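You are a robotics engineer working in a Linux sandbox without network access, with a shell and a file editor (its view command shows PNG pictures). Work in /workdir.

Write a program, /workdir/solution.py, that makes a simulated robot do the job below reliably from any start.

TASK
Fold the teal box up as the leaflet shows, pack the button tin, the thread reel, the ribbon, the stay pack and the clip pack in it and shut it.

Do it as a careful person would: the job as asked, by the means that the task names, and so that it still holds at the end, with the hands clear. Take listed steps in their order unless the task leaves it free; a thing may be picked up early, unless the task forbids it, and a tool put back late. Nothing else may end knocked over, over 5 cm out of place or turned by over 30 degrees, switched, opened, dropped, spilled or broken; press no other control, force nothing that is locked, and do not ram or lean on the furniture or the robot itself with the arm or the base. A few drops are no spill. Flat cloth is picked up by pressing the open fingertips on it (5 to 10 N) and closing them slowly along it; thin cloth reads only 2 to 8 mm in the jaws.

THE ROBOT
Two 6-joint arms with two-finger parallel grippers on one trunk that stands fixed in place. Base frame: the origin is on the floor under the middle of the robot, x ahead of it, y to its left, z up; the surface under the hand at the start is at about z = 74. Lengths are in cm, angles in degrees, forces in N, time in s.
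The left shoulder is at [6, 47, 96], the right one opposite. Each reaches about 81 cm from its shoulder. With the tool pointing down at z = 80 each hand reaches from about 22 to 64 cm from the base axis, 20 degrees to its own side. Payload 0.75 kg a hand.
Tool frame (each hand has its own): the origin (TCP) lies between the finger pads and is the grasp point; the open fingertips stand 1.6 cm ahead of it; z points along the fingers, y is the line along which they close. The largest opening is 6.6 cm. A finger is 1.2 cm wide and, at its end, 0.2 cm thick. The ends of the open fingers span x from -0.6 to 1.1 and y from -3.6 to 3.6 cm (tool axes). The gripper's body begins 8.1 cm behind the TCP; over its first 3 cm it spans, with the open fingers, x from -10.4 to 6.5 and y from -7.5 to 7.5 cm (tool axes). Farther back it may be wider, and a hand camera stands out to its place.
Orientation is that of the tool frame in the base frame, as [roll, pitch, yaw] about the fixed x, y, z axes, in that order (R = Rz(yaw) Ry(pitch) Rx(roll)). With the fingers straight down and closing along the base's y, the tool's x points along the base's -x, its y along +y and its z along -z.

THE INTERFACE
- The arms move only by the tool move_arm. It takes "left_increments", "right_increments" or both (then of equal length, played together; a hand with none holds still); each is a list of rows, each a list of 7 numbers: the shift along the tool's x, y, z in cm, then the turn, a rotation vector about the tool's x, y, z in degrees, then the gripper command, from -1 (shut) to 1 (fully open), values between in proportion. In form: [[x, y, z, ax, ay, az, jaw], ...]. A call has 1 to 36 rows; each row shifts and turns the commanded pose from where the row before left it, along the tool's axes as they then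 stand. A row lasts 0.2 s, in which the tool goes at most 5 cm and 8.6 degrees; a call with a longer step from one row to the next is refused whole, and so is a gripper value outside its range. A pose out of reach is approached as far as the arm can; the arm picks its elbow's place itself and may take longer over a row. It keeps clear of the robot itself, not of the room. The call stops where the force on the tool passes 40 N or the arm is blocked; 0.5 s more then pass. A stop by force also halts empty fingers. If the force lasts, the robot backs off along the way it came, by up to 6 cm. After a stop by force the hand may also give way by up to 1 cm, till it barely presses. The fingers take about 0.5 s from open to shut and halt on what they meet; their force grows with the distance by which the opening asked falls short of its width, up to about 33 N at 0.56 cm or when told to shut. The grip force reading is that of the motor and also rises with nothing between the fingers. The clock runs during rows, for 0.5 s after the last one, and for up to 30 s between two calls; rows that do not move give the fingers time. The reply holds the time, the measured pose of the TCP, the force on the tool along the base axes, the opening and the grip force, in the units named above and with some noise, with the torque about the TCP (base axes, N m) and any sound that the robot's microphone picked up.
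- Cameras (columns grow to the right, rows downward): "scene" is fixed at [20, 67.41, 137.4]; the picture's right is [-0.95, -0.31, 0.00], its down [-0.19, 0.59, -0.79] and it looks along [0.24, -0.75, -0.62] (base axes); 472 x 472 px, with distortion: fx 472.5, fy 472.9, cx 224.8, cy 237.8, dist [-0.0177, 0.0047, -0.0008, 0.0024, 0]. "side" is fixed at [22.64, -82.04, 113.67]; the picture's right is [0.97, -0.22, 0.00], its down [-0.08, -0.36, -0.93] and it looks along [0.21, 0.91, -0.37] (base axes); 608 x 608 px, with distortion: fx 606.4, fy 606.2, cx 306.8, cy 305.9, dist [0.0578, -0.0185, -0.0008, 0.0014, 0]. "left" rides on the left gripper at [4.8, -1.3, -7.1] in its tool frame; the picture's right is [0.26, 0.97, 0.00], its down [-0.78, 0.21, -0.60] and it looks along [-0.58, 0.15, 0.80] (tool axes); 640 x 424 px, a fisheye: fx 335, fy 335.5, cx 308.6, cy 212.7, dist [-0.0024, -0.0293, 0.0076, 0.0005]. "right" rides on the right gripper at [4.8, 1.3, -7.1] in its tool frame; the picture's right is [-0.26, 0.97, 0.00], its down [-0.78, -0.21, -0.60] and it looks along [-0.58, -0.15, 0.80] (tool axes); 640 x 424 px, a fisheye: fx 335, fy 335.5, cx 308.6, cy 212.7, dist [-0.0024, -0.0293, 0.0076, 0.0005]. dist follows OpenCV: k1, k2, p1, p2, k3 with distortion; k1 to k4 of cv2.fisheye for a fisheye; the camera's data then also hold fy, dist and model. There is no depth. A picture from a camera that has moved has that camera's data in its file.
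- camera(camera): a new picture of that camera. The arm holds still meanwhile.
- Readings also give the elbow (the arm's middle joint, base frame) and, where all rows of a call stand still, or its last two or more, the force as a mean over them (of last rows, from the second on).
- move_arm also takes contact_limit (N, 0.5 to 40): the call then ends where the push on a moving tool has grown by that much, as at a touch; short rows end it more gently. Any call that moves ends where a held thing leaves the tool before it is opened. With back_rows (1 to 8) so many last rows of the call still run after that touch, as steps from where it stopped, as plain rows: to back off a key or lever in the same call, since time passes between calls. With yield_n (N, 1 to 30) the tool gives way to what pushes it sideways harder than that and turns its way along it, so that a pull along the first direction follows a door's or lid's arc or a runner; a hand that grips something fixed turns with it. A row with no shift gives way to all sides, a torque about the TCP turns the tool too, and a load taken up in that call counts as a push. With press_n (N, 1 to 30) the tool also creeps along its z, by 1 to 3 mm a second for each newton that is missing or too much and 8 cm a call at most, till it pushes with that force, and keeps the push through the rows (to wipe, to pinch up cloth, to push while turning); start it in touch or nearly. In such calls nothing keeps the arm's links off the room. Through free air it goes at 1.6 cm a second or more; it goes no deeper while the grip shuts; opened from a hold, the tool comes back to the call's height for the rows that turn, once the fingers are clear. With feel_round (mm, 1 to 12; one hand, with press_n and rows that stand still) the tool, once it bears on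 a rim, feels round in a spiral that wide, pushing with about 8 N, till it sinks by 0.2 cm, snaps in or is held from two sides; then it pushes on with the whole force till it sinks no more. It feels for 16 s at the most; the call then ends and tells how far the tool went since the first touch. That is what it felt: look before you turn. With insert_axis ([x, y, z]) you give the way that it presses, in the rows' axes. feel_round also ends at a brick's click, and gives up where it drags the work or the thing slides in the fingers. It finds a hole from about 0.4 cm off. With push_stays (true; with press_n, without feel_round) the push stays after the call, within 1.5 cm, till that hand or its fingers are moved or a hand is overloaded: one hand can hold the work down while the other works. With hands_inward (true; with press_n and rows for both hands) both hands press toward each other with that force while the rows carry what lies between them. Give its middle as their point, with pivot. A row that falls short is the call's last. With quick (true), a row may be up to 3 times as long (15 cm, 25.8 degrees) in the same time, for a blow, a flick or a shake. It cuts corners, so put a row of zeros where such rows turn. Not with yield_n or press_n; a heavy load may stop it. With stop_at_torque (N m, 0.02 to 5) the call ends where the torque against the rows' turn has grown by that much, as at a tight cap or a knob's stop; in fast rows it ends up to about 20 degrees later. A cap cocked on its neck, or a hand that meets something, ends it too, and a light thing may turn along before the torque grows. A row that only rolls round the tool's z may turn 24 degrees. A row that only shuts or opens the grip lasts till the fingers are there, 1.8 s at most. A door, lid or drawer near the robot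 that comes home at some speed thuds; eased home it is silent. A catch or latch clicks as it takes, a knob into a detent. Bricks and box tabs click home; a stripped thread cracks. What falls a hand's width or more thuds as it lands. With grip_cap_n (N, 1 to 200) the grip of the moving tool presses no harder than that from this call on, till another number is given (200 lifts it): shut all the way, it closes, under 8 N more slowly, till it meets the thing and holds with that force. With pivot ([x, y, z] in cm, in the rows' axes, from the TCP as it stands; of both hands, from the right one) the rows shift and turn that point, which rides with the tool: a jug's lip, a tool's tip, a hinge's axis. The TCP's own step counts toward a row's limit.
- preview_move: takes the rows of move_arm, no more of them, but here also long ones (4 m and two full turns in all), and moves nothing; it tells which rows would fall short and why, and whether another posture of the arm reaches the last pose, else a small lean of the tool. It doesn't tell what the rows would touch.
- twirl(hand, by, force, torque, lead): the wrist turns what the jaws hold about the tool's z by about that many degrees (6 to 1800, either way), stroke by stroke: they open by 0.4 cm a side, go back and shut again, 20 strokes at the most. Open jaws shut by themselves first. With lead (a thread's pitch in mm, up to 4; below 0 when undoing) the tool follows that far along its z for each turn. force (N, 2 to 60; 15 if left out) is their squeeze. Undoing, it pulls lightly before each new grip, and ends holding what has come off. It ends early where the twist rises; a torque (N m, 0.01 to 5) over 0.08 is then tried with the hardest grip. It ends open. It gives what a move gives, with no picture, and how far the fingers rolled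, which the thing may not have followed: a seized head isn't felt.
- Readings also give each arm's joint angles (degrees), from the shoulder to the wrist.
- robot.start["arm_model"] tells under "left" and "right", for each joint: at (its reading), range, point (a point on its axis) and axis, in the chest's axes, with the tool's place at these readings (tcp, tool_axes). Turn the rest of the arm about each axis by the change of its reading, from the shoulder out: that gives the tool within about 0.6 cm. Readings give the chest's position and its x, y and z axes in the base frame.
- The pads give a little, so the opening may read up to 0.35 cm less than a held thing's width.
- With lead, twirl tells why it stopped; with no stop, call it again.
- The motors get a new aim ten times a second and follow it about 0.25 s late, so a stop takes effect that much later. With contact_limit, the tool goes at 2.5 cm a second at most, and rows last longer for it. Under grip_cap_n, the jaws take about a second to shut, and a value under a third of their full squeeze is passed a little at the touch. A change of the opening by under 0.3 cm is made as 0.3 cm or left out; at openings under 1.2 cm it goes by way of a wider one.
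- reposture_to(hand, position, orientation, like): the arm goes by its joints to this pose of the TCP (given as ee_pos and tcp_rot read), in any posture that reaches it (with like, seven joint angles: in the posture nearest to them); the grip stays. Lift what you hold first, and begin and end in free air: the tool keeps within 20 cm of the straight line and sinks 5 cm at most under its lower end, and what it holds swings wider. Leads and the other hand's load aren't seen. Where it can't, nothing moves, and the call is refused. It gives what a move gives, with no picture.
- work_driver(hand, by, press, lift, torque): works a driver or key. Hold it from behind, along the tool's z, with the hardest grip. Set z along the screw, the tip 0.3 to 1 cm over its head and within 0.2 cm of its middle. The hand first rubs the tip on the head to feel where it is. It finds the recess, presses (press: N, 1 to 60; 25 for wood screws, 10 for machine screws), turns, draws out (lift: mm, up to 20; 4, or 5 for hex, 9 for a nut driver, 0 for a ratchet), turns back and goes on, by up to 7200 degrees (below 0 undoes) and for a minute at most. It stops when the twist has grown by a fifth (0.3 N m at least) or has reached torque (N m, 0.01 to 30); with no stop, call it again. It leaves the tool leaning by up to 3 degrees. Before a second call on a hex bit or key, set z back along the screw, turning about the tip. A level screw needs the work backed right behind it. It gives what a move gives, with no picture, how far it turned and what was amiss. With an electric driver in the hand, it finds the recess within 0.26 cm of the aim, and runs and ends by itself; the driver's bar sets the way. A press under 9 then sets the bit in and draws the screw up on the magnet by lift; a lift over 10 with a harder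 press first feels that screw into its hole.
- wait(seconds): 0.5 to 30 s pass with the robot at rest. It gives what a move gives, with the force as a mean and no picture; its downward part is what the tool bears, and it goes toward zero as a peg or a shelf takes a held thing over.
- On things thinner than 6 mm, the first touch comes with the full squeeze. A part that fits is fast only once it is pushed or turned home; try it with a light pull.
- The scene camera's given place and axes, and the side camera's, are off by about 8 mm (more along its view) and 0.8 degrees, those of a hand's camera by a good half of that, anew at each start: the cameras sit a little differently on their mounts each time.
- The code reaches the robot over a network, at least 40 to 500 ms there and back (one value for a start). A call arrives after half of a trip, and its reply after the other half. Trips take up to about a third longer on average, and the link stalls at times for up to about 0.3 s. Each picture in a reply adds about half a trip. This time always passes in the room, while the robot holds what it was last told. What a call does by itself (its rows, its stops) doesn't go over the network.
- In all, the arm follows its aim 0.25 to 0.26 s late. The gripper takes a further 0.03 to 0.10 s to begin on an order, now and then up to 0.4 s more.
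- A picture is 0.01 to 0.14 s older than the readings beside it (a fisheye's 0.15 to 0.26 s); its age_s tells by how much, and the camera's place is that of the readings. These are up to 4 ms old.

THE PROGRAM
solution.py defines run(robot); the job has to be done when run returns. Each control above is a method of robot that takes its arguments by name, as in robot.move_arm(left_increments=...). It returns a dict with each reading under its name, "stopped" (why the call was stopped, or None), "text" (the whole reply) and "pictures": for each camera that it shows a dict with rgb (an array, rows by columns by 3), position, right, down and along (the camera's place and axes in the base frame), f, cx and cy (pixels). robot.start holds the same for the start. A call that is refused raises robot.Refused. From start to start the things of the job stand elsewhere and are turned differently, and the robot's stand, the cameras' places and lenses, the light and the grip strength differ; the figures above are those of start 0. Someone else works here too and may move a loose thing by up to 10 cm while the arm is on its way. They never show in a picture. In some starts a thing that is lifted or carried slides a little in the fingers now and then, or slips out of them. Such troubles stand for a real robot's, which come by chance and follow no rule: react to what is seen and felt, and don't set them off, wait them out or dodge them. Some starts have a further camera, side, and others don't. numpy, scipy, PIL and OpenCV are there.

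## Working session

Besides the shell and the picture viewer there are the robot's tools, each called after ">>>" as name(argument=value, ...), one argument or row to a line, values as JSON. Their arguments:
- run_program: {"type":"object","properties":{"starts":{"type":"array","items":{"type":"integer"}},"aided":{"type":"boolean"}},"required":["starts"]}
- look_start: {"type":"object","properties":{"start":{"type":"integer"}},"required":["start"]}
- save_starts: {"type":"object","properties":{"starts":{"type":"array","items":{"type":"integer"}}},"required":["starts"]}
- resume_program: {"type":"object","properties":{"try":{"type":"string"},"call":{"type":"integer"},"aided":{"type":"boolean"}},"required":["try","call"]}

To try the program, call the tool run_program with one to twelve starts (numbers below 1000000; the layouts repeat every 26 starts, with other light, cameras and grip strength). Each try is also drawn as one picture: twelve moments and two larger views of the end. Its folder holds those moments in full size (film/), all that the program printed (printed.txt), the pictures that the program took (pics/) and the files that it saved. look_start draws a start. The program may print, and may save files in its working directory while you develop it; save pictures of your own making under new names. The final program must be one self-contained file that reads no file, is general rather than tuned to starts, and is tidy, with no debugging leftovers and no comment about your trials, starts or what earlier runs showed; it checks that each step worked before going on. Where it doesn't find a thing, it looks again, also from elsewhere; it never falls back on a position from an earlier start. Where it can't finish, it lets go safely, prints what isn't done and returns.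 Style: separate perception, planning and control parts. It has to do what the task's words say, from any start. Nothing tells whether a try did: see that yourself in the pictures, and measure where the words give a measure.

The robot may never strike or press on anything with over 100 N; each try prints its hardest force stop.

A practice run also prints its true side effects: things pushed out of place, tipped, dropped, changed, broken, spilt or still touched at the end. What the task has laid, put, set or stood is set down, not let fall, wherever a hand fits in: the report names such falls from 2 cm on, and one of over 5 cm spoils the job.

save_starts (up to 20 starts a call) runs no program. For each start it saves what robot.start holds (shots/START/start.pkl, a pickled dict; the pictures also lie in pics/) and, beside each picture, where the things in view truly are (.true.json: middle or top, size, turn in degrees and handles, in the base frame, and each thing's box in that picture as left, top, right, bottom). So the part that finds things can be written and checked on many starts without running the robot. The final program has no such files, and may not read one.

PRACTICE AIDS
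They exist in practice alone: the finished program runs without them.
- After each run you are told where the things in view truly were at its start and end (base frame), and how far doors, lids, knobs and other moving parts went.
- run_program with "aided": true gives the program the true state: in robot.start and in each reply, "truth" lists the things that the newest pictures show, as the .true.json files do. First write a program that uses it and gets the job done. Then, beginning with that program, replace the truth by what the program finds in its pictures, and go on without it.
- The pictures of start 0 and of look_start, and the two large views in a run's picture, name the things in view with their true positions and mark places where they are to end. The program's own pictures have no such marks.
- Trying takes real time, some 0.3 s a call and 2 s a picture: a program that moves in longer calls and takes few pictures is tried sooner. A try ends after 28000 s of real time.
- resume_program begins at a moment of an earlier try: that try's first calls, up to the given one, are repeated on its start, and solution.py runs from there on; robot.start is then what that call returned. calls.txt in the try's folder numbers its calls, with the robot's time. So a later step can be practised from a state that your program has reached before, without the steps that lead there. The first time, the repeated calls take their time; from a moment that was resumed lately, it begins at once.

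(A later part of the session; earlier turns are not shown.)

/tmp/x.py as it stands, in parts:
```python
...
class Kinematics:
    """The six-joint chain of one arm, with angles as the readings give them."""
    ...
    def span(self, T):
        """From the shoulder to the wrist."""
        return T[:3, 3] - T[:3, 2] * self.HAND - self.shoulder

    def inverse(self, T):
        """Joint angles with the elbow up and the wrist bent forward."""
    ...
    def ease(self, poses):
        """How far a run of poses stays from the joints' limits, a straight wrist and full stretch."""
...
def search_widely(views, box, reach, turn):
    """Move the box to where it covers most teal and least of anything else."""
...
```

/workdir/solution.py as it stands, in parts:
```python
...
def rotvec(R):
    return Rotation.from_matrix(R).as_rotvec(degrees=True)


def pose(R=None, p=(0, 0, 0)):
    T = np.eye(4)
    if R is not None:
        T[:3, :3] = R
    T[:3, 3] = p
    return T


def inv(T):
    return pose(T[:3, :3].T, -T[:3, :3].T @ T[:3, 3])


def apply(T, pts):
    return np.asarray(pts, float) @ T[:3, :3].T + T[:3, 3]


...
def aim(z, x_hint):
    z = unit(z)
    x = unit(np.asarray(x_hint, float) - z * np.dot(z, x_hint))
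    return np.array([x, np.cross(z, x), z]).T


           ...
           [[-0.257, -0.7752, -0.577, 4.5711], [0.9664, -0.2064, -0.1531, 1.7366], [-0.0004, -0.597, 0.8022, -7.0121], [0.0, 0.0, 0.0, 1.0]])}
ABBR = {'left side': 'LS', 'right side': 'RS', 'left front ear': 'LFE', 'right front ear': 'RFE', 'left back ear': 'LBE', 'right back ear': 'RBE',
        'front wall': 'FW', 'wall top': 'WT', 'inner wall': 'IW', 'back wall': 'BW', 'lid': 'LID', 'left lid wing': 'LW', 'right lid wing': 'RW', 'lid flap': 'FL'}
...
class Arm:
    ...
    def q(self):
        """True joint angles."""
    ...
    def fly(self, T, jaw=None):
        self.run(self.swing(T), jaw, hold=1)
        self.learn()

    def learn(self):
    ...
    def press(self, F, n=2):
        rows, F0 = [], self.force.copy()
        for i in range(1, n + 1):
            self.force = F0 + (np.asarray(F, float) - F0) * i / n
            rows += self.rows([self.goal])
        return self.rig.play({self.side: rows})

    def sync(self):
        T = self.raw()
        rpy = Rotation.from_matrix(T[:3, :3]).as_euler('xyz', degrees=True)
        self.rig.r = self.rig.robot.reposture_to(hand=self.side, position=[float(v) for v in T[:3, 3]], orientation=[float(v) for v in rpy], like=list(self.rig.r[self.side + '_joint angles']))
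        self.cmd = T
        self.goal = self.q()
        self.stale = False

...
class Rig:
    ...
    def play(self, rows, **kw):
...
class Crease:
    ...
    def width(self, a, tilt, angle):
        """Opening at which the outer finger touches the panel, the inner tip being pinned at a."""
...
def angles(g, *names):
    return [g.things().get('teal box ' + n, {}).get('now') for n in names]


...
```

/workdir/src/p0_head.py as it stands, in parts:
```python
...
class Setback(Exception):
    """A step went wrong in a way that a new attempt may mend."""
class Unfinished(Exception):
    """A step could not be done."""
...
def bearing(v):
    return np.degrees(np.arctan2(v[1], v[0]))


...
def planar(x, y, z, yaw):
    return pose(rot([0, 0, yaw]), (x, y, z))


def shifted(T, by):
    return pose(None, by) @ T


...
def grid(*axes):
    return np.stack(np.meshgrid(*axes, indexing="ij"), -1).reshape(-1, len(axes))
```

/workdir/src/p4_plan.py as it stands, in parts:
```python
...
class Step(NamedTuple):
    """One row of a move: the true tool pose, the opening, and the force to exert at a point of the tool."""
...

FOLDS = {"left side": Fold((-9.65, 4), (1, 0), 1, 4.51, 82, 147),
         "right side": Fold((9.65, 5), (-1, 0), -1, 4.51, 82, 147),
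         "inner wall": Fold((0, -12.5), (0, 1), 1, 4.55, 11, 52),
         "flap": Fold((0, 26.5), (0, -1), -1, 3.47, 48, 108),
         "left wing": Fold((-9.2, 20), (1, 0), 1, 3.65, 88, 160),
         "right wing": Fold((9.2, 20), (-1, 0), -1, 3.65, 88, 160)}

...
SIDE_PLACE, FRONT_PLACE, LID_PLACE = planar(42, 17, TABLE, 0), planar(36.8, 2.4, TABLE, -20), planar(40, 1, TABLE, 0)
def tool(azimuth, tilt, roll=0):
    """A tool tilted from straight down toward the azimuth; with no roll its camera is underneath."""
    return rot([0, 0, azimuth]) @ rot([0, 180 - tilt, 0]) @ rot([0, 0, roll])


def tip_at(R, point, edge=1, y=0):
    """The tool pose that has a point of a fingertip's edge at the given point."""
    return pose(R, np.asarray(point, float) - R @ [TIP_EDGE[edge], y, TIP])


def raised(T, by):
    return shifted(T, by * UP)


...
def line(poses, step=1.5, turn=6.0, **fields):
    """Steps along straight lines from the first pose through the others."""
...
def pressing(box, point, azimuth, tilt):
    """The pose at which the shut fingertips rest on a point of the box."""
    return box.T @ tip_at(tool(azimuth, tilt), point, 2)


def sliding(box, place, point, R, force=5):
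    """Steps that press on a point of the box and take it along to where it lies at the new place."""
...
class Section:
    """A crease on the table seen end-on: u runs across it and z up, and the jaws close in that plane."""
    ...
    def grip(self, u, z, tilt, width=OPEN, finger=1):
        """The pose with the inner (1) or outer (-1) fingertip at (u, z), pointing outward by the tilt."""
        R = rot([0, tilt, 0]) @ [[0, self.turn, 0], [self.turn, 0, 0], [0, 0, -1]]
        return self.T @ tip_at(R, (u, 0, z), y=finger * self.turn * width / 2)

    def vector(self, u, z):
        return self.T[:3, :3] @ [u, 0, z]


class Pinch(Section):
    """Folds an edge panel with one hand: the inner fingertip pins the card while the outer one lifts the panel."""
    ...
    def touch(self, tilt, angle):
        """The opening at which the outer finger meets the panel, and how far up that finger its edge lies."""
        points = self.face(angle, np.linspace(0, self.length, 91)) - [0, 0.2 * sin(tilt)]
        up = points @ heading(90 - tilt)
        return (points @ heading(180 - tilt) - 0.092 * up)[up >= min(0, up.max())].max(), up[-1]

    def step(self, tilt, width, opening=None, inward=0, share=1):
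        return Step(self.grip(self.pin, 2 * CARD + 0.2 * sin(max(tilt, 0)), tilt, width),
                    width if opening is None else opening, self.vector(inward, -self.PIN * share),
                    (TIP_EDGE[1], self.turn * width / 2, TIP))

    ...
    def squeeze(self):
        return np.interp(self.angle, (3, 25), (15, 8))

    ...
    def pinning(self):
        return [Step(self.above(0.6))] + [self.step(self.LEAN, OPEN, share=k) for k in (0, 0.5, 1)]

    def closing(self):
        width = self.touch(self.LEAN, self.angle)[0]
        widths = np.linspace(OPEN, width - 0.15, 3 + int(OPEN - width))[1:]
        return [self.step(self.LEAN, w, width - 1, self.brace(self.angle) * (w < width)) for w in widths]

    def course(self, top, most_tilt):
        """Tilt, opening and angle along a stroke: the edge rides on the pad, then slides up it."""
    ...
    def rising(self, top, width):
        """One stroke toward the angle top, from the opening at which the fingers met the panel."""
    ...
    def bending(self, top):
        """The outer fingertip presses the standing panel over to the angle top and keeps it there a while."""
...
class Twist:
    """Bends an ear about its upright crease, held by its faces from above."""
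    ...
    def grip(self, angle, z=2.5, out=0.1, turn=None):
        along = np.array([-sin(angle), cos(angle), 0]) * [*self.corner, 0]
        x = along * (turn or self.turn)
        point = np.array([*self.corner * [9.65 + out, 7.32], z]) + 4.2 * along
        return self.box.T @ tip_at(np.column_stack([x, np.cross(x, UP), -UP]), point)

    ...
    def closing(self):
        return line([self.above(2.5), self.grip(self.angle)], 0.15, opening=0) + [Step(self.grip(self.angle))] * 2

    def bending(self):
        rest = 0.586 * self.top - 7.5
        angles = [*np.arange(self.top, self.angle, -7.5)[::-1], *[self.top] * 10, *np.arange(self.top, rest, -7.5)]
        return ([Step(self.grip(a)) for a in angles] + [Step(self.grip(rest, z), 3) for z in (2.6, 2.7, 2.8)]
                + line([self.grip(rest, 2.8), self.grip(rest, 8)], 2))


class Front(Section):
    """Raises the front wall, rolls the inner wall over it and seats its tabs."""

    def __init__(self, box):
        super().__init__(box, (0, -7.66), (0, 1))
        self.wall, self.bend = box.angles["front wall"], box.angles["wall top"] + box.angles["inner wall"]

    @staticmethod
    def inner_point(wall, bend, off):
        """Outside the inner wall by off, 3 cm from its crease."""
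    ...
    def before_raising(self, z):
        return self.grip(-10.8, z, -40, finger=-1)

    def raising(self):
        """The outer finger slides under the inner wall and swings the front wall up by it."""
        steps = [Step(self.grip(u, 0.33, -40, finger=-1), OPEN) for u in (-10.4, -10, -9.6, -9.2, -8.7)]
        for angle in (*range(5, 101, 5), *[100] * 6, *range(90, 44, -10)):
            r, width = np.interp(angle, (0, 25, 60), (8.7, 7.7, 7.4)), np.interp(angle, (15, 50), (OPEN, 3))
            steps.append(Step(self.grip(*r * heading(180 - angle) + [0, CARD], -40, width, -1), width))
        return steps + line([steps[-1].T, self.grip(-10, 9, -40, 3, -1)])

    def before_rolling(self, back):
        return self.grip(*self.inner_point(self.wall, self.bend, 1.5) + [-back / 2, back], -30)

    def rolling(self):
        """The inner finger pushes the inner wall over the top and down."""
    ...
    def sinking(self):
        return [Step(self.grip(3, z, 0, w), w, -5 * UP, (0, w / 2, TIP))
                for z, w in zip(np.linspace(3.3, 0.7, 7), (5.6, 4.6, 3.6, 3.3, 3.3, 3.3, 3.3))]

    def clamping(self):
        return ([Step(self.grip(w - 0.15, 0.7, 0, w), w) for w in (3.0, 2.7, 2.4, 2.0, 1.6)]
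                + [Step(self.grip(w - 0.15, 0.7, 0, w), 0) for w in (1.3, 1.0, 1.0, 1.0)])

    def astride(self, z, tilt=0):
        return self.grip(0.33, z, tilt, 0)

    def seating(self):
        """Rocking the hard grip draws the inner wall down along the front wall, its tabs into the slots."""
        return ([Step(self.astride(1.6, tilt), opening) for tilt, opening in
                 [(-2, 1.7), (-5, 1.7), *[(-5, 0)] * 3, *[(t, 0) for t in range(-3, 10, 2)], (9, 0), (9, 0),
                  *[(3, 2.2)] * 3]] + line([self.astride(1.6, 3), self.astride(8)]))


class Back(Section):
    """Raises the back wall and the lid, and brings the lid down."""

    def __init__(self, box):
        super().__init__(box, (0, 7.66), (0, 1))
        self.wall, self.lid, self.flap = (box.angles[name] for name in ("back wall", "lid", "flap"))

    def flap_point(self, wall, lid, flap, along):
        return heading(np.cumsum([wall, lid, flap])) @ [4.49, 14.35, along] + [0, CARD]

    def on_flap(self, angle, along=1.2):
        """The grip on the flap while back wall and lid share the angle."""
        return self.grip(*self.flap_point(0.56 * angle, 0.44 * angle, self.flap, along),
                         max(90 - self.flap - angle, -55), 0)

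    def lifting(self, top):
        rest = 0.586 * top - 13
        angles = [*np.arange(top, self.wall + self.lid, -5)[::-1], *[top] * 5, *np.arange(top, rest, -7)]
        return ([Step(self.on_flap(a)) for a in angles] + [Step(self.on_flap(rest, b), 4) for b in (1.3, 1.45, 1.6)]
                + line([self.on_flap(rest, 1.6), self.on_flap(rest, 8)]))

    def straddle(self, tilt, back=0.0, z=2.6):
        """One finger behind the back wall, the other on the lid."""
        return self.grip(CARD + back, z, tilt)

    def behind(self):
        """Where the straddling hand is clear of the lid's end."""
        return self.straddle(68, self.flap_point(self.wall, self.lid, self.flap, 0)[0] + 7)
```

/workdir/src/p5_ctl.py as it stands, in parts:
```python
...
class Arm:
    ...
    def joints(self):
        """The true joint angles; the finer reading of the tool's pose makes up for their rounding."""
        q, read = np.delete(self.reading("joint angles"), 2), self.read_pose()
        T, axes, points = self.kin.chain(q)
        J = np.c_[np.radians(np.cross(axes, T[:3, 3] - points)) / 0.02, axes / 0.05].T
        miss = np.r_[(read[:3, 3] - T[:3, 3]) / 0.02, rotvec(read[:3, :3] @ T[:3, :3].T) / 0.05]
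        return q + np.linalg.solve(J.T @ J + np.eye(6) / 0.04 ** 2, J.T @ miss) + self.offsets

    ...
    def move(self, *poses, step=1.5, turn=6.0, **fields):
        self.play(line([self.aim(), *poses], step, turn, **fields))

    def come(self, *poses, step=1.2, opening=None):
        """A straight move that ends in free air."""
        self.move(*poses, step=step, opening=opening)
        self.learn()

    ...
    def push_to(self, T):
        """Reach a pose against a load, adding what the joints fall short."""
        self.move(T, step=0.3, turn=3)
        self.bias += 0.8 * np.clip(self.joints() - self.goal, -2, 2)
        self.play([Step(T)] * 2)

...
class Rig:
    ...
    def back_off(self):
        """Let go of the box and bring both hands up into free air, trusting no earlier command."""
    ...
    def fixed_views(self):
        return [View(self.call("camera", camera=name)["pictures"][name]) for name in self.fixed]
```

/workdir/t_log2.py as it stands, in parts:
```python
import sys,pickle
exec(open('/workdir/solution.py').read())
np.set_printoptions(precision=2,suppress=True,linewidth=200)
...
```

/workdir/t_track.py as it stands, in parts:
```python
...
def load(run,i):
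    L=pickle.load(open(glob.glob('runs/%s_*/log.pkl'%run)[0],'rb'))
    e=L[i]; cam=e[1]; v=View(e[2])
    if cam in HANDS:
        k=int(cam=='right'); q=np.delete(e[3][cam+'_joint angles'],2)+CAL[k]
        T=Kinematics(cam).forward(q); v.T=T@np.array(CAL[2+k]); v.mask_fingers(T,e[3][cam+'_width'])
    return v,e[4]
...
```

```bash
cd /workdir; cat runs/038_start1/printed.txt | cut -c1-170 | head -24; head -3 runs/039_start1/printed.txt | cut -c1-170; python3 - <<'E'
exec(open('dv.py').read())
for s in range(26):
    allt={}
    for f in glob.glob('shots/%d/pics/*.true.json'%s):
        t=json.load(open(f)); t=t['things'] if isinstance(t,dict) else t
        allt.update({x['name']:x for x in t})
    out=[]
    for k,v in allt.items():
        if 'teal' in k or k in ('button tin','thread reel','ribbon','stay pack','clip pack') or 'goal' in k: continue
        out.append('%s %s %s'%(k[:10],v['centre'][:2],v.get('yaw')))
    if s<6 or s==22: print(s,out)
E
```

```text
drag err [array([0.1 , 0.16, 0.05]), array([ 0.32, -0.06,  0.09])]
dragged t273  | box [36.8, 2.4, 74.2] -20.0 0 | LFE84.4 LBE84.2 LS87.0 RBE85.1 RFE-6.5
   right front ear [155.4, 90.0] [36.8, 2.2, 74.3] -20.0 q2 50 293.1
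   right front ear [84.4, 85.6] [36.8, 2.2, 74.2] -20.0 q2 69 300.4
calls 19
  inner wall a 1.5 w0 6.06/5.97 f16 -0.0 -> tilt 30 w 5.67/4.09 f0 ang 42/7.3 [0.39 0.5 ] kept 7.2 [37.1, 3.1] -20.0 319.8
-0.1 0.1 7.2 ears 84.1 84.0 sides 87.0 85.6 | 37.1 3.2 74.2 -20.0 [1.33 1.17] w 6.57 0.1
  inner wall a 1.5 w0 5.97/6.01 f8 7.4 -> tilt 30 w 5.48/5.48 f8 ang 49/37.0 [1.56 0.48] kept 13.6 [37.1, 3.2] -20.0 330.1
-0.0 0.3 13.6 ears 84.1 84.0 sides 87.0 85.6 | 37.1 3.2 74.2 -20.0 [1.67 1.11] w 6.6 0.0
   !! 349.3 ['stopped in row 5 (right hand): the force on the tool passed its limit at 46 N (the readings are from after the stop); the commanded pose is now the measured
0.0 0.3 13.6 ears 84.1 84.0 sides 86.9 85.6 | 37.1 3.2 74.1 -20.0 [-4.71  4.41] w 6.6 0.0
37.1 9.6 28.1 ears 84.1 83.9 sides 86.9 85.5 | 37.6 4.0 74.2 -20.0 [-1.38  8.93] w 3.53 1.2
62.5 6.6 23.1 ears 85.6 85.1 sides 85.4 84.5 | 38.5 6.3 74.1 -20.0 [3.39 9.7 ] w 3.0 0.5
28.1 0.9 14.9 ears 84.5 84.4 sides 85.4 84.5 | 38.7 7.0 74.2 -20.0 [-7.4  11.43] w 3.46 0.0
calls 48
[0.8  8.13] 85.1 5.4 21.3 ears 88.9 88.8 sides 85.4 84.5 | 38.7 7.3 74.5 -21.0 [0.91 8.32] w 6.53 0.1
[2.75 6.94] 91.5 18.4 34.7 ears 104.0 101.8 sides 85.4 84.5 | 38.7 7.4 74.1 -21.0 [2.58 6.84] w 6.5 0.1
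[3.39 5.13] 90.5 55.1 35.6 ears 95.1 96.0 sides 85.4 84.5 | 38.7 7.5 74.1 -21.0 [3.4  5.23] w 6.6 0.3
[3.02 3.72] 87.4 78.7 36.0 ears 91.0 91.0 sides 85.4 84.5 | 38.7 7.5 74.1 -21.0 [3.15 4.19] w 6.6 0.0
[2.67 3.19] 89.8 94.7 32.9 ears 91.9 91.9 sides 85.4 84.5 | 38.4 6.8 74.1 -21.0 [2.62 3.3 ] w 2.9 0.5
[2.04 2.45] 90.6 98.0 38.1 ears 91.7 91.7 sides 85.4 84.5 | 38.5 6.9 74.1 -21.0 [2.3  3.14] w 2.38 7.6
[1.22 1.99] 90.5 97.4 57.9 ears 90.8 90.8 sides 85.4 84.5 | 38.6 7.0 74.1 -21.0 [1.69 2.97] w 1.65 10.7
90.0 97.2 59.0 ears 89.6 89.6 sides 85.4 84.5 | 38.6 7.0 74.1 -21.0 [1.6  2.98] w 1.58 26.9
51.3 55.3 30.3 ears 84.9 84.5 sides 85.4 84.5 | 38.5 7.0 74.2 -21.0 [2.5  7.99] w 3.99 0.1
[0.8  8.13] 85.8 5.3 22.6 ears 89.0 88.9 sides 85.4 84.5 | 38.7 6.9 74.5 -20.0 [0.89 8.44] w 6.53 0.0
[2.75 6.94] 91.6 19.9 35.0 ears 104.6 102.2 sides 85.4 84.5 | 38.7 6.9 74.1 -20.0 [2.5  6.92] w 6.5 0.0
[3.39 5.13] 90.8 52.8 35.7 ears 95.3 96.1 sides 85.4 84.5 | 38.7 6.9 74.1 -20.0 [3.28 5.32] w 6.6 0.5
0 ['trim board [48.9, -30.5] -100.0']
1 ['trim board [44.0, -32.6] -111.0']
2 ['trim board [44.9, -32.3] -107.0']
3 ['trim board [45.1, -32.8] -115.0']
4 []
5 []
22 ['trim board [48.1, -29.5] -79.0']
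```

```bash
cd /workdir; cat > src/p6_job.py <<'E'


# ---------------------------------------------------------------- the job

def any_angle(name, low, high):
    return [{name: angle} for angle in np.arange(low, high + 1, 4.0)]


def any_front(most_wall, most_bend):
    return [{"front wall": wall, "wall top": min(0.4 * bend, 85), "inner wall": 0.6 * bend}
            for wall, bend in grid(np.arange(0, most_wall + 1, 4.0), np.arange(0, most_bend + 1, 9.0))]


def any_lid(walls, lids):
    return [{"back wall": wall, "lid": lid}
            for wall, lid in grid(np.arange(walls[0], walls[1] + 1, 6.0), np.arange(lids[0], lids[1] + 1, 2.5))]


def astray(box, place):
    """How far the box is from the place, in multiples of what doesn't matter."""
    gap = inv(place) @ box.T
    return max(np.linalg.norm(gap[:2, 3]) / 1.5, abs(bearing(gap[:2, 0])) / 4)


class Job:
    """The steps of the job; each looks first, does what is still missing and looks again."""

    def __init__(self, robot):
        self.rig = Rig(robot)
        self.left, self.right = self.rig.arms
        self.rest = {self.left: pose(tool(-50, 25), (28, 30, 96)), self.right: pose(tool(50, 25), (30, -20, 96))}
        self.box = None
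        self.doubts = []        # sets of angles that the creases touched since the last look may have
        self.place = None       # where the present step needs the box
        self.holder = None

    def steps(self):
        return ([("find the flat box", None, self.survey)]
                + [(f"fold up the {side} side", SIDE_PLACE, self.fold_panel, side + " side") for side in SIDES]
                + [(f"fold in the {side} {end} ear", place, self.fold_ear, f"{side} {end} ear")
                   for end, place in (("back", SIDE_PLACE), ("front", FRONT_PLACE)) for side in ("right", "left")]
                + [("raise the front wall", FRONT_PLACE, self.raise_front),
                   ("roll in the inner wall and lock it", None, self.roll_front)]
                + [(f"fold in the lid's {name}", LID_PLACE, self.fold_panel, name)
                   for name in ("flap", "right wing", "left wing")]
                + [("raise the back wall", LID_PLACE, self.raise_back),
                   ("shut the lid", None, self.shut)])

    def attempt(self, place, step, *arguments):
        for attempt in range(5):
            try:
                if attempt:
                    self.regroup()
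                self.place = None
                if place is not None and (attempt or astray(self.box, place) > 1.6):
                    self.bring(place)
                self.place = place
                return step(*arguments)
            except Setback as why:
                print(f"Setback: {why}")
        raise Unfinished("five attempts came to nothing")

    # Seeing the box

    def survey(self):
        """Find the flat box, and from it how each arm's readings are off."""
        self.rig.sync()
        box = Box(planar(44, 2, TABLE, 0))
        search_widely(self.rig.fixed_views() + [arm.view() for arm in self.rig.arms], box, 18, 48)
        sightings = []
        for arm in self.rig.arms:
            s = HANDS[arm.hand]
            for azimuth, tilt, roll, x, y, z in ((50, 25, 0, -9, 5, 16), (25, 30, -60, -10, 2, 13),
                                                 (85, 35, 60, -2, 7, 12)):
                arm.fly(pose(tool(-s * azimuth, tilt, -s * roll), box.T[:3, 3] + (x, s * y, z)), OPEN)
                sightings.append((arm, arm.joints() - arm.offsets, arm.view()))
            arm.fly(self.rest[arm])
        box, offsets, counts = calibrate(sightings, box)
        if min(counts) < 40:
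            raise Setback("the pictures of the flat box don't agree")
        self.box = box
        for arm in self.rig.arms:
            arm.goal, arm.offsets = arm.goal + offsets[arm.hand] - arm.offsets, offsets[arm.hand]

    def update(self, views, box):
        for reach in (2, 5):
            seen, found, missed = track(views, box, self.doubts, reach)
            if found > max(50, 2.2 * missed):
                self.box, self.doubts = seen, []
                return
        raise Setback("the box doesn't look as expected")

    def look(self, *arms):
        self.update([arm.view() for arm in arms], self.box)
        if self.place is not None and astray(self.box, self.place) > 3:
            raise Setback("the box has left its place")

    def look_from(self, arm, lookout):
        """Look from the pose that the lookout gives for the box, and again if the box was elsewhere."""
        for _ in range(3):
            T = lookout(self.box)
            arm.fly(T, OPEN)
            self.look(arm)
            if np.linalg.norm(lookout(self.box)[:3, 3] - T[:3, 3]) < 3:
                return
        raise Setback("the box keeps moving")

    def regroup(self):
        """Let go, stand back and search the table for the box."""
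        self.holder = None
        self.rig.back_off()
        self.rig.fly(self.rest, OPEN)
        if self.box:
            views, box = [arm.view() for arm in self.rig.arms], Box(self.box.T, self.box.angles)
            try:
                self.update(views, box)
            except Setback:
                search_widely(views + self.rig.fixed_views(), box, 13.5, 38.4)
                self.update(views, box)

    def expect(self, angles, choices):
        self.box.angles.update(angles)
        self.doubts = self.doubts + [choices]

    # Moving and holding the box

    def bring(self, place):
        """Slide the box to the place under the fingertips of both hands."""
        self.let_go()
        holds = {self.left: ((0, 20, 2 * CARD), tool(-75, 25)),
                 self.right: ((0, -10 if self.box.angles["front wall"] < 60 else -1, 2 * CARD), tool(60, 30))}

        def above(z):
            return {arm: tip_at(R, apply(self.box.T, point) + z * UP, 2) for arm, (point, R) in holds.items()}

        for slides in range(4):
            self.rig.fly(above(12), OPEN)
            self.look(*holds)
            if astray(self.box, place) < 1 + 0.3 * slides:
                return
            self.rig.play({arm: line([arm.aim(), above(9)[arm], T], 1.5, opening=0) for arm, T in above(0.8).items()})
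            for arm in holds:
                arm.learn()
            self.rig.play({arm: [Step(above(0.4)[arm])] + sliding(self.box, place, *holds[arm]) for arm in holds})
            self.box = Box(place, self.box.angles)
            self.rig.play({arm: arm.lifting(7) for arm in holds})
        raise Setback("the box doesn't follow the hands")

    def hold(self, arm, point, azimuth, tilt, force):
        """Keep the box from sliding by pressing on a point of it."""
        if self.holder is not arm:
            self.let_go()
            T = pressing(self.box, point, azimuth, tilt)
            arm.fly(raised(T, 7), 0)
            arm.press(T, force)
            self.holder = arm

    def let_go(self):
        if self.holder:
            self.holder.play(self.holder.lifting(8))
            self.holder = None

    def stand_by(self, arm):
        if self.holder is arm:
            self.let_go()
        if np.linalg.norm(arm.aim() - self.rest[arm]) > 1:
            arm.fly(self.rest[arm])

    # Folding

    def fold_panel(self, name):
        """Bend an edge panel stroke by stroke till it keeps the wanted angle."""
        arm, other = (self.right, self.left) if name == "inner wall" else (self.left, self.right)
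        fold = FOLDS[name]
        top = fold.top
        self.stand_by(other)
        for _ in range(12):
            self.look_from(arm, lambda box: Section(box, *fold[:3]).grip(2, 10, 0))
            angle = self.box.angles[name]
            if angle >= fold.rest:
                return
            standing = angle > 0.43 * fold.top
            pinch = Pinch(self.box, fold, angle, 4.5 if standing else 3.2)
            self.expect({}, any_angle(name, 0, 104))
            arm.come(pinch.above(6), pinch.above(0.9), step=1.5)
            if standing:
                arm.play(pinch.pinning() + pinch.bending(top), grip_cap_n=200)
                top = min(top + 5, fold.top + 15)
            else:
                arm.play(pinch.pinning())
                arm.play(pinch.closing(), grip_cap_n=pinch.squeeze())
                arm.play(pinch.rising(min(top, 146), arm.width()))
        raise Setback(f"the {name} doesn't stay up")

    def fold_ear(self, name):
        """Twist an ear well past square, so that it keeps a right angle."""
        if "back" in name:
            arm = self.left
            self.hold(self.right, (0, -15, 2 * CARD), 55, 40, 14)
        else:
            arm = self.right
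            self.hold(self.left, (0, 17, 2 * CARD), -50, 30, 14)
        for top in (157, 163, 168, None):
            self.look_from(arm, lambda box: Twist(box, name, arm.kin, 160).above(11))
            if self.box.angles[name] >= 79:
                return
            if top:
                twist = Twist(self.box, name, arm.kin, top)
                self.expect({name: 84}, any_angle(name, -12, 104))
                arm.come(twist.above(7), twist.above(2.5), opening=4)
                arm.play(twist.closing(), grip_cap_n=200)
                arm.play(twist.bending())
        raise Setback(f"the {name} doesn't stay in")

    def see_front(self):
        self.look_from(self.right, lambda box: Front(box).grip(-3, 15, -10))
        return Front(self.box)

    def raise_front(self):
        for _ in range(4):
            if self.box.angles["front wall"] < 10 and Front(self.box).bend < 9:
                self.fold_panel("inner wall")
            self.stand_by(self.left)
            front = self.see_front()
            if front.wall >= 25:
                return
            self.right.fly(front.before_raising(6))
            self.hold(self.left, (0, 0.5, 2 * CARD), -90, 42, 20)
            self.right.come(front.before_raising(0.8))
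            self.expect({"front wall": 45}, any_front(72, 72))
            self.right.play(front.raising())
            self.place = None
        raise Setback("the front wall doesn't stay up")

    def roll_front(self):
        arm = self.right
        if self.box.angles["front wall"] < 25:
            self.raise_front()
        self.hold(self.left, (0, 15, 2 * CARD), -70, 30, 20)
        front = self.see_front()
        self.expect({}, any_front(92, 180))
        if front.bend < 125:
            arm.fly(front.before_rolling(4))
            arm.come(front.before_rolling(0))
            arm.play(front.rolling(), grip_cap_n=200)
            if apply(arm.pose(), (0, OPEN / 2, TIP))[2] > TABLE + 4.9:
                raise Setback("the inner wall doesn't go over")
            arm.play(front.sinking() + front.clamping())
        else:
            arm.come(front.astride(8), front.astride(1.6), opening=5)
            arm.play([Step(front.astride(1.6), 0)] * 4, grip_cap_n=200)
        if not 0.5 < arm.width() < 1.4:
            raise Setback("the inner wall doesn't lie against the front wall")
        clicks = self.rig.clicks
        arm.play(front.seating())
        top = self.box.T @ tip_at(tool(90, 10), (0, -7.15, 4.9))
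        arm.fly(raised(top, 3), 0)
        arm.press(top, 12)
        for force in (17, 22):
            if self.rig.clicks < clicks + 2:
                arm.play([Step(top, force=-force * UP)] * 2)
        arm.play(arm.lifting(6))
        if self.rig.clicks == clicks:
            raise Setback("the tabs didn't click")
        self.doubts = []
        self.box.angles.update({"front wall": 89.5, "wall top": 83, "inner wall": 96.5})
        for side in SIDES:
            self.box.angles.update({side + " side": 88.5, side + " front ear": 89.5})
        self.see_front()

    def hold_front(self):
        self.let_go()
        self.look_from(self.right, lambda box: Front(box).grip(2, 13, -25))
        self.hold(self.right, (0, -7.35, 4.78), 95, 55, 16)

    def stand_back_wall(self):
        """Push from behind till the back wall stands square and the lid upright."""
        back = Back(self.box)
        self.left.fly(raised(back.behind(), 12), OPEN)
        self.left.come(back.behind(), step=2)
        self.left.move(back.straddle(68, 2))
        self.left.move(back.straddle(68), step=0.7)
        return back

    def raise_back(self):
        arm = self.left
        self.stand_by(arm)
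        self.hold_front()
        for _ in range(4):
            self.look_from(arm, lambda box: Back(box).lookout())
            back = Back(self.box)
            if back.wall >= 35:
                return self.let_go()
            if back.wall + back.lid < 27:
                self.expect({"back wall": 22, "lid": 15}, any_lid((0, 42), (0, 35)))
                arm.fly(back.on_flap(back.wall + back.lid, 7), 3.5)
                arm.come(back.on_flap(back.wall + back.lid))
                arm.play([Step(arm.aim(), 0)] * 3, grip_cap_n=200)
                arm.play(back.lifting(88))
            else:
                self.expect({"back wall": 50, "lid": 15}, any_lid((18, 72), (0, 35)))
                self.stand_back_wall()
                arm.play([Step(arm.aim())] * 12 + line([arm.aim(), back.straddle(68, 16)]))
        raise Setback("the back wall doesn't stay up")

    def shut(self):
        left, right = self.left, self.right
        self.hold_front()
        self.look_from(left, lambda box: Back(box).lookout())
        self.expect({"back wall": 50, "lid": 39}, any_lid((30, 90), (10, 95)))
        back = self.stand_back_wall()
        left.push_to(back.straddle(38, 0.5))
        left.bias[0] = 0
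        left.play([Step(left.aim())] * 2)
        T = right.pose()
        right.play([Step(T)] + [Step(raised(T, 0.6))] * 3 + line([raised(T, 0.6), shifted(T, back.vector(-3.5, 0.8))]))
        self.holder = None
        left.push_to(back.straddle(34, 0.4, 2.4))

        def finger(y, z, tilt=55, edge=0):
            return self.box.T @ tip_at(tool(95, tilt), (0, y, z), edge)

        right.come(finger(-10.5, 7), finger(-9.5, 7))
        right.move(finger(-7.2, 6.8), finger(-5.1, 6.6), step=0.3)
        self.rig.play({left: line([left.aim(), back.straddle(30, 0.3, 1.9)], 0.15),
                       right: line([right.aim(), finger(-5.1, 5.8)], 0.25)})
        right.move(finger(-8.5, 6.5), finger(-10, 9), step=0.7)
        right.come(finger(-9, 11, 35, 2), finger(-5.3, 9.5, 35, 2), finger(-5.3, 7.5, 35, 2))
        right.move(finger(-5.3, 5, 35, 2), step=0.3)
        left.bias *= 0
        left.move(shifted(left.pose(), back.vector(3, 4)))
        right.move(finger(-5.3, 12, 35, 2), step=0.7)
        self.stand_by(left)
        self.box.angles.update({"back wall": 88, "lid": 92, "flap": 88})
        self.see_front()
        if self.box.angles["back wall"] + self.box.angles["lid"] < 174:
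            raise Setback("the lid doesn't stay shut")


def run(robot):
    job = Job(robot)
    steps = job.steps()
    for done, (_, *step) in enumerate(steps):
        try:
            job.attempt(*step)
        except Unfinished as why:
            print(f"Not done ({why}):", "; ".join(what for what, *_ in steps[done:]))
            break
    job.rig.back_off()
    job.rig.fly(job.rest)
E
python3 - <<'E'
s=open('/workdir/src/p4_plan.py').read()
s=s.replace('''    def behind(self):''','''    def lookout(self):
        u, z = self.flap_point(self.wall, self.lid, self.flap, 0)
        return self.grip(u + 6, z + 11, 25)

    def behind(self):''')
open('/workdir/src/p4_plan.py','w').write(s)
E
cat > src/hook.py <<'E'


# ======== dev hook
import pickle, time, traceback
np.set_printoptions(precision=2, suppress=True, linewidth=200)
TN = {'left wing': 'left lid wing', 'right wing': 'right lid wing', 'flap': 'lid flap'}
AB = {n: (''.join(w[0] for w in n.split()).upper() if n != 'flap' else 'FL') for n in NAMES}
LOG, STATES, DEV = [], {}, {'calls': 0, 't0': time.time()}


def _truth(rig):
    t = rig.reply.get('truth') or []
    return {x['name']: x for x in (t['things'] if isinstance(t, dict) else t)}


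def _tstate(rig, only=None):
    d = _truth(rig)
    b = d.get('teal box')
    s = '%s %s %s ' % (*b['centre'][:2], b['yaw']) if b else '- '
    return s + ' '.join('%s%.0f' % (AB[n], d['teal box ' + TN.get(n, n)]['now']) for n in NAMES[1:]
                        if 'teal box ' + TN.get(n, n) in d and (only is None or n in only))


_call = Rig.call
def call(self, control, **kw):
    r = _call(self, control, **kw)
    DEV['calls'] += 1
    LOG.append(('call', DEV['calls'], control, {k: v for k, v in r.items() if k not in ('pictures', 'truth', 'text')}, _tstate(self),
                {a.hand: (a.goal.copy(), a.joints()) for a in getattr(self, 'arms', [])}))
    for l in r['text'].split('\n'):
        if l.startswith('heard'):
            print('   ', DEV['calls'], l)
    return r
Rig.call = call

_view = Arm.view
def view(self):
    v = _view(self)
    p = self.rig.reply['pictures'][self.hand]
    v.id = len(LOG)
    LOG.append(('view', self.hand, {**p, 'rgb': cv2.imencode('.png', p['rgb'])[1]}, v.T, self.pose(), self.width(), self.rig.reply.get('truth'), self.joints() - self.offsets))
    return v
Arm.view = view

_track = track
def track(views, box, doubts, reach=2.0):
    out = _track(views, box, doubts, reach)
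    b, found, missed = out
    LOG.append(('track', [v.id for v in views], box.T.copy(), dict(box.angles), doubts, reach, b.T.copy(), dict(b.angles)))
    rig = DEV['job'].rig
    only = [n for c in doubts for n in c[0]]
    d = _truth(rig).get('teal box')
    err = '' if d is None else ' err %.2f %.2f %.1f' % (*(b.T[:2, 3] - d['centre'][:2]), bearing(b.T[:2, 0]) - d['yaw'])
    print('  c%d t%.0f #%d %d/%d @%.1f %.1f %.0f' % (DEV['calls'], rig.reply['t'], len(LOG) - 1, found, missed, *b.T[:2, 3], bearing(b.T[:2, 0])) + err,
          ' '.join('%s%.0f' % (AB[n], b.angles[n]) for n in only), '|' if only else '', ' '.join(_tstate(rig, only).split()[3:]) if d else '')
    return out

_calibrate = calibrate
def calibrate(sightings, box):
    out = _calibrate(sightings, box)
    print('  cal', out[0].T[:2, 3], '%.1f' % bearing(out[0].T[:2, 0]), out[1]['left'], out[1]['right'], [int(c) for c in out[2]])
    return out


def _state(job):
    return {'box': (job.box.T, job.box.angles) if job.box else None, 'doubts': job.doubts, 'holder': job.holder and job.holder.hand, 'calls': DEV['calls'], 'clicks': job.rig.clicks,
            'job': {k: v for k, v in vars(job).items() if k in ('packed', 'trims', 'board')},
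            'arms': [{k: v for k, v in vars(a).items() if k not in ('rig', 'kin')} for a in job.rig.arms]}


def run(robot):
    job = DEV['job'] = Job(robot)
    steps = job.steps()
    first = 0
    if RESUME:
        first = RESUME[1]
        st = pickle.load(open('/workdir/runs/%s/states.pkl' % RESUME[0], 'rb'))[first] if not isinstance(RESUME[0], bytes) else pickle.loads(RESUME[0])
        job.box, job.doubts, job.rig.clicks, DEV['calls'] = Box(*st['box']), st['doubts'], st['clicks'], st['calls']
        vars(job).update(st['job'])
        job.holder = {'left': job.left, 'right': job.right}.get(st['holder'])
        for a, d in zip(job.rig.arms, st['arms']):
            vars(a).update(d)
    try:
        for i in range(first, min(len(steps), STOP)):
            STATES[i] = pickle.loads(pickle.dumps(_state(job)))
            print('== %d %s c%d t%.0f' % (i, steps[i][0], DEV['calls'], job.rig.reply['t']))
            job.attempt(*steps[i][1:])
        STATES[i + 1] = pickle.loads(pickle.dumps(_state(job)))
        print('== end c%d t%.0f' % (DEV['calls'], job.rig.reply['t']))
        EXTRA(job)
        if STOP >= len(steps):
            job.rig.back_off()
            job.rig.fly(job.rest)
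    except Exception:
        print(traceback.format_exc()[-700:])
    finally:
        print('real %.0f s' % (time.time() - DEV['t0']))
        pickle.dump(LOG, open('log.pkl', 'wb'))
        pickle.dump(STATES, open('states.pkl', 'wb'))


def EXTRA(job):
    pass
E
cat > mkd.sh <<'E'
#!/bin/bash
# ./mkd.sh STOP [run step] : dev build; prints the call to resume from
cd /workdir
cat src/p[0-9]*.py src/hook.py > solution.py
echo "STOP = ${1:-99}" >> solution.py
if [ -n "$2" ]; then
python3 - "$2" "$3" >> solution.py <<'P'
import sys,pickle,glob
d=glob.glob('runs/%s_*'%sys.argv[1])[0]
st=pickle.load(open(d+'/states.pkl','rb'))[int(sys.argv[2])]
print('RESUME = (%r, %d)'%(pickle.dumps(st),int(sys.argv[2])))
print('resume',d[5:],'call',st['calls'],file=sys.stderr)
P
else echo "RESUME = None" >> solution.py; fi
[ -n "$X" ] && cat $X >> solution.py
python3 -m py_compile solution.py
E
chmod +x mkd.sh; ./mkd.sh 3
cat > t_plan.py <<'E'
exec(open('solution.py').read())
KL,KR=Kinematics('left'),Kinematics('right')
def e(tag,kin,steps):
    P=[s.T if isinstance(s,Step) else s for s in steps]
    big=max([0]+[max(np.linalg.norm(B[:3,3]-A[:3,3])/4.9,np.linalg.norm(rotvec(A[:3,:3].T@B[:3,:3]))/8.5) for A,B in zip(P,P[1:])])
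    try: q=np.array([kin.inverse(T) for T in P]); ex='q4 %.0f..%.0f q3 %.0f..%.0f q5 %.0f..%.0f'%(q[:,4].min(),q[:,4].max(),q[:,3].min(),q[:,3].max(),q[:,5].min(),q[:,5].max())
    except Setback: ex='OUT'
    print('%-22s n%d ease %.0f span %.1f step %.2f %s'%(tag,len(P),kin.ease(P),max(np.linalg.norm(kin.span(T)) for T in P),big,ex))
for name,place,kin in (('left side',SIDE_PLACE,KL),('right side',SIDE_PLACE,KL),('inner wall',FRONT_PLACE,KR),('flap',LID_PLACE,KL),('left wing',LID_PLACE,KL),('right wing',LID_PLACE,KL)):
    f=FOLDS[name]; b=Box(place)
    for r in (0,38):
        p=Pinch(b,f,r); top=min(f.top,146)
        if r>f.rest: continue
        e('%s %d'%(name,r),kin,[p.above(.9)]+p.pinning()+p.closing()+p.rising(top,p.touch(-2.4,r)[0]))
        print('     ',np.array(p.course(top,33)[-1]),np.array(p.course(top,43)[-1]))
    if f.top>100:
        p=Pinch(b,f,75 if f.top>140 else 48,4.5); e(name+' bend',kin,p.pinning()+p.bending(f.top))
for n,place,kin in (('right back ear',SIDE_PLACE,KL),('left back ear',SIDE_PLACE,KL),('right front ear',FRONT_PLACE,KR),('left front ear',FRONT_PLACE,KR)):
    b=Box(place); b.angles.update({'left side':85,'right side':85}); t=Twist(b,n,kin,160)
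    e(n,kin,t.closing()+t.bending()); e('  look',kin,[t.above(11)]); t.angle=84; e('  look',kin,[t.above(11)])
b=Box(FRONT_PLACE); f=Front(b); e('raise',KR,[f.before_raising(.8)]+f.raising()); e('look',KR,[f.grip(-3,15,-10)])
b.angles.update({'front wall':45,'wall top':5,'inner wall':15}); f=Front(b); e('roll',KR,[f.before_rolling(0)]+f.rolling()+f.sinking()+f.clamping()+f.seating())
b=Box(LID_PLACE); b.angles['flap']=57; k=Back(b); e('lift',KL,[k.on_flap(0)]+k.lifting(88)); e('look',KL,[k.lookout()]); e('lookR',KR,[Front(b).grip(2,13,-25)])
for w,l in ((22,15),(50,15),(50,39)):
    b.angles.update({'back wall':w,'lid':l}); k=Back(b); e('look',KL,[k.lookout()]); e('behind',KL,line([raised(k.behind(),12),k.behind(),k.straddle(68),k.straddle(30,.3,1.9)]))
e('hold',KR,[pressing(b,(0,-7.35,4.78),95,55)])
E
python3 t_plan.py
```

```text
left side 0            n33 ease 23 span 48.6 step 0.37 q4 33..93 q3 -3..22 q5 -66..-39
      [30.38  5.64 43.41] [42.91  5.32 59.19]
left side 38           n60 ease 25 span 48.0 step 0.28 q4 34..83 q3 -3..19 q5 -65..-40
      [ 33.     1.44 146.  ] [ 43.     1.33 146.  ]
left side bend         n49 ease 19 span 51.0 step 0.54 q4 35..92 q3 -3..19 q5 -66..-43
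right side 0           n33 ease 17 span 54.6 step 0.37 q4 23..66 q3 -90..1 q5 -63..31
      [30.38  5.64 43.41] [42.91  5.32 59.19]
right side 38          n60 ease 17 span 53.7 step 0.28 q4 22..65 q3 -63..1 q5 -62..5
      [ 33.     1.44 146.  ] [ 43.     1.33 146.  ]
right side bend        n49 ease 18 span 52.0 step 0.54 q4 23..61 q3 -88..1 q5 -61..32
inner wall 0           n32 ease 4 span 58.3 step 0.35 q4 43..113 q3 -8..1 q5 73..78
      [31.59  5.62 44.57] [37.5   5.48 52.  ]
flap 0                 n39 ease 22 span 49.3 step 0.28 q4 38..89 q3 -29..3 q5 25..58
      [31.16  5.26 57.86] [42.91  4.66 77.14]
flap 38                n39 ease 31 span 45.5 step 0.28 q4 38..71 q3 -20..3 q5 26..52
      [ 23.51   3.15 108.  ] [ 23.51   3.15 108.  ]
flap bend              n41 ease 26 span 47.7 step 1.00 q4 38..73 q3 -23..3 q5 26..55
left wing 0            n37 ease 24 span 47.8 step 0.30 q4 32..90 q3 -3..22 q5 -66..-38
      [31.38  5.33 55.24] [41.54  4.87 71.03]
left wing 38           n59 ease 26 span 47.1 step 0.28 q4 33..82 q3 -3..19 q5 -65..-39
      [ 33.     1.85 146.  ] [ 36.21   1.8  146.  ]
left wing bend         n53 ease 28 span 46.8 step 0.75 q4 34..80 q3 -3..18 q5 -64..-41
right wing 0           n37 ease 20 span 52.2 step 0.30 q4 24..61 q3 -89..1 q5 -60..33
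      [31.38  5.33 55.24] [41.54  4.87 71.03]
right wing 38          n59 ease 19 span 51.5 step 0.28 q4 23..60 q3 -67..1 q5 -60..12
      [ 33.     1.85 146.  ] [ 36.21   1.8  146.  ]
right wing bend        n53 ease 20 span 50.4 step 0.75 q4 24..58 q3 -57..1 q5 -59..2
right back ear         n52 ease 25 span 51.7 step 0.88 q4 53..61 q3 -0..0 q5 -68..101
  look                 n1 ease 36 span 50.8 step 0.00 q4 69..69 q3 0..0 q5 -68..-68
  look                 n1 ease 40 span 48.8 step 0.00 q4 66..66 q3 -0..-0 q5 22..22
left back ear          n52 ease 41 span 39.3 step 0.88 q4 35..50 q3 -0..0 q5 -26..125
  look                 n1 ease 45 span 33.5 step 0.00 q4 51..51 q3 -0..-0 q5 125..125
  look                 n1 ease 56 span 39.3 step 0.00 q4 55..55 q3 0..0 q5 42..42
right front ear        n52 ease 13 span 57.1 step 0.88 q4 58..72 q3 -0..0 q5 -26..139
  look                 n1 ease 34 span 51.9 step 0.00 q4 70..70 q3 0..0 q5 -26..-26
  look                 n1 ease 30 span 53.5 step 0.00 q4 73..73 q3 0..0 q5 64..64
left front ear         n52 ease 6 span 53.4 step 0.88 q4 51..64 q3 -0..0 q5 -164..-3
  look                 n1 ease 43 span 47.0 step 0.00 q4 63..63 q3 0..0 q5 -3..-3
  look                 n1 ease 36 span 50.7 step 0.00 q4 68..68 q3 0..0 q5 -91..-91
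raise                  n42 ease -2 span 39.9 step 0.27 q4 13..21 q3 62..132 q5 -62..15
look                   n1 ease 53 span 43.4 step 0.00 q4 54..54 q3 4..4 q5 71..71
roll                   n59 ease -4 span 54.4 step 0.71 q4 12..73 q3 -2..68 q5 3..78
lift                   n40 ease -64 span 64.3 step 0.82 OUT
look                   n1 ease 59 span 36.6 step 0.00 q4 51..51 q3 32..32 q5 -8..-8
lookR                  n1 ease 42 span 46.7 step 0.00 q4 47..47 q3 26..26 q5 26..26
look                   n1 ease 57 span 41.3 step 0.00 q4 67..67 q3 26..26 q5 8..8
behind                 n31 ease 27 span 45.6 step 0.64 q4 34..76 q3 41..105 q5 -67..10
look                   n1 ease 50 span 46.7 step 0.00 q4 74..74 q3 23..23 q5 22..22
behind                 n26 ease 27 span 45.6 step 0.64 q4 34..69 q3 41..105 q5 -67..10
look                   n1 ease 49 span 49.9 step 0.00 q4 75..75 q3 21..21 q5 31..31
behind                 n22 ease 27 span 45.6 step 0.64 q4 34..64 q3 41..105 q5 -65..10
hold                   n1 ease 30 span 42.8 step 0.00 q4 46..46 q3 86..86 q5 -130..-130
```

```bash
cd /workdir; for r in 035 036 037; do sed -n '/^def work/,$p' runs/${r}_start1/solution.py | head -24; grep -h "ear \[" runs/${r}_start1/printed.txt; done; python3 - <<'E'
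import pickle
st=pickle.load(open('/workdir/shots/1/start.pkl','rb'))
print([ (j['range']) for j in st['arm_model']['right']['joints']] if 'joints' in st['arm_model']['right'] else st['arm_model']['right'])
E
```

```text
def work(g):
    L, R = g.L, g.R
    g.resume()
    for k, y in ((1, 5), (-1, 4)):
        name = ('left side', 'right side')[k > 0]
        make = lambda: Crease(g.box(), (9.65 * k, y), (-k, 0), 4.51, -k)
        L.fly(make().hand(4.5, 7, -2, 6.6), 1)
        overfold(g, L, make(), name, 157, 3)
        unpin(L, make(), 4.5, 7)
    hold(g, R, (0, -15), tool(55, 40, 0))
    twist_ear(g, L, -1, 1)
    twist_ear(g, L, 1, 1)
    let_go(R)
    B = g.box()
    drag(g, B, pose(rot([0, 0, -20]), [39.5, 2.5, 74])); g.say('dragged')
    hold(g, L, (0, 17), tool(-70, 30, 0))
    twist_ear(g, R, -1, -1)
    twist_ear(g, R, 1, -1)
    let_go(L)
    g.snap('scene')
    print('calls', g.calls)
    lift_inner(g, R)
    R.fly(Crease(g.box(), (0, -7.66), (0, 1), 9.4, 1).hand(-11, 8, -40, 6.6, -1), 1)
    hold(g, L, (0, 0.5), g.box()[:3, :3] @ tool(-90, 42, 0), 22)
   left back ear [64.5, 86.7] [40.5, 16.8, 74.2] -2.0 w 3.0 err [-0.   -0.06  0.01] q2 118 178.4
   right back ear [64.4, 85.4] [40.6, 16.8, 74.2] -2.0 w 3.0 err [ 0.21 -0.05  0.24] q2 84 195.9
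   left front ear [63.6, 87.0] [39.5, 3.8, 74.2] -15.0 w 3.0 err [ 0.15 -0.17 -0.22] q2 74 234.6
   right front ear [63.9, 85.6] [39.5, 3.8, 74.2] -15.0 w 3.0 err [ 0.03 -0.03  0.09] q2 51 249.5
def work(g):
    L, R = g.L, g.R
    g.resume()
    hold(g, R, (0, -15), tool(55, 40, 0))
    twist_ear(g, L, -1, 1)
    twist_ear(g, L, 1, 1)
    let_go(R)
    B = g.box()
    drag(g, B, pose(rot([0, 0, -20]), [39.5, 2.5, 74])); g.say('dragged')
    hold(g, L, (0, 17), tool(-70, 30, 0))
    twist_ear(g, R, -1, -1)
    twist_ear(g, R, 1, -1)
    let_go(L)
    g.snap('scene')
    print('calls', g.calls)
    lift_inner(g, R)
    R.fly(Crease(g.box(), (0, -7.66), (0, 1), 9.4, 1).hand(-11, 8, -40, 6.6, -1), 1)
    hold(g, L, (0, 0.5), g.box()[:3, :3] @ tool(-90, 42, 0), 22)
    raise_front(g, R, 8)
    let_go(L)
    g.snap('scene')
    print('calls', g.calls)
    L.to(pose(None, (0, 8, 3)) @ L.now())
    hold(g, L, (0, 15), g.box()[:3, :3] @ tool(-70, 30, 0), 20)
   left back ear [157.3, 89.7] [40.5, 16.9, 74.2] -2.0 q2 114 175.5
   left back ear [84.2, 86.8] [40.3, 16.9, 74.2] -1.0 q2 114 182.9
   right back ear [156.7, 91.2] [40.4, 16.9, 74.2] -1.0 q2 80 196.7
   right back ear [85.3, 85.4] [40.4, 16.9, 74.2] -1.0 q2 89 204.1
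def work(g):
    L, R = g.L, g.R
    g.resume()
    hold(g, L, (0, 17), tool(-70, 30, 0))
    twist_ear(g, R, -1, -1)
    twist_ear(g, R, 1, -1)
    let_go(L)
    g.snap('scene')
    print('calls', g.calls)
    lift_inner(g, R)
    R.fly(Crease(g.box(), (0, -7.66), (0, 1), 9.4, 1).hand(-11, 8, -40, 6.6, -1), 1)
    hold(g, L, (0, 0.5), g.box()[:3, :3] @ tool(-90, 42, 0), 22)
    raise_front(g, R, 8)
    let_go(L)
    g.snap('scene')
    print('calls', g.calls)
    L.to(pose(None, (0, 8, 3)) @ L.now())
    hold(g, L, (0, 15), g.box()[:3, :3] @ tool(-70, 30, 0), 20)
    roll_front(g, R)
    g.snap('scene'); g.snap('right')
   left front ear [155.8, 88.2] [39.8, 3.6, 74.4] -16.0 q2 55 247.7
   left front ear [84.5, 87.0] [39.8, 3.6, 74.2] -16.0 q2 69 254.9
{'at': [17.7, -13.54, 0.0, 121.75, -0.08, 72.49, 17.6], 'range': [[-175.0, 175.0], [-104.0, 70.0], [0.0, 0.0], [2.0, 178.0], [-175.0, 175.0], [-105.0, 126.0], [-175.0, 175.0]], 'point': [[6.0, -47.0, -4.8], [6.0, -47.0, 0.0], [6.0, -47.0, 0.0], [4.82, -47.37, 30.56], [22.92, -41.6, 24.31], [31.97, -38.71, 21.18], [31.86, -38.77, 10.71]], 'axis': [[0.0, 0.0, 1.0], [-0.304, 0.9527, 0.0], [0.0, 0.0, 0.0], [-0.304, 0.9527, 0.0], [0.9049, 0.2887, -0.3126], [-0.3044, 0.9525, -0.0014], [-0.0112, -0.005, -0.9999]], 'slides': [False, False, False, False, False, False, False], 'tcp': [31.76, -38.81, 1.21], 'tool_axes': [[-0.9999, -0.0012, 0.0105], [-0.0013, 1.0, -0.005], [-0.0104, -0.005, -0.9999]]}
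```

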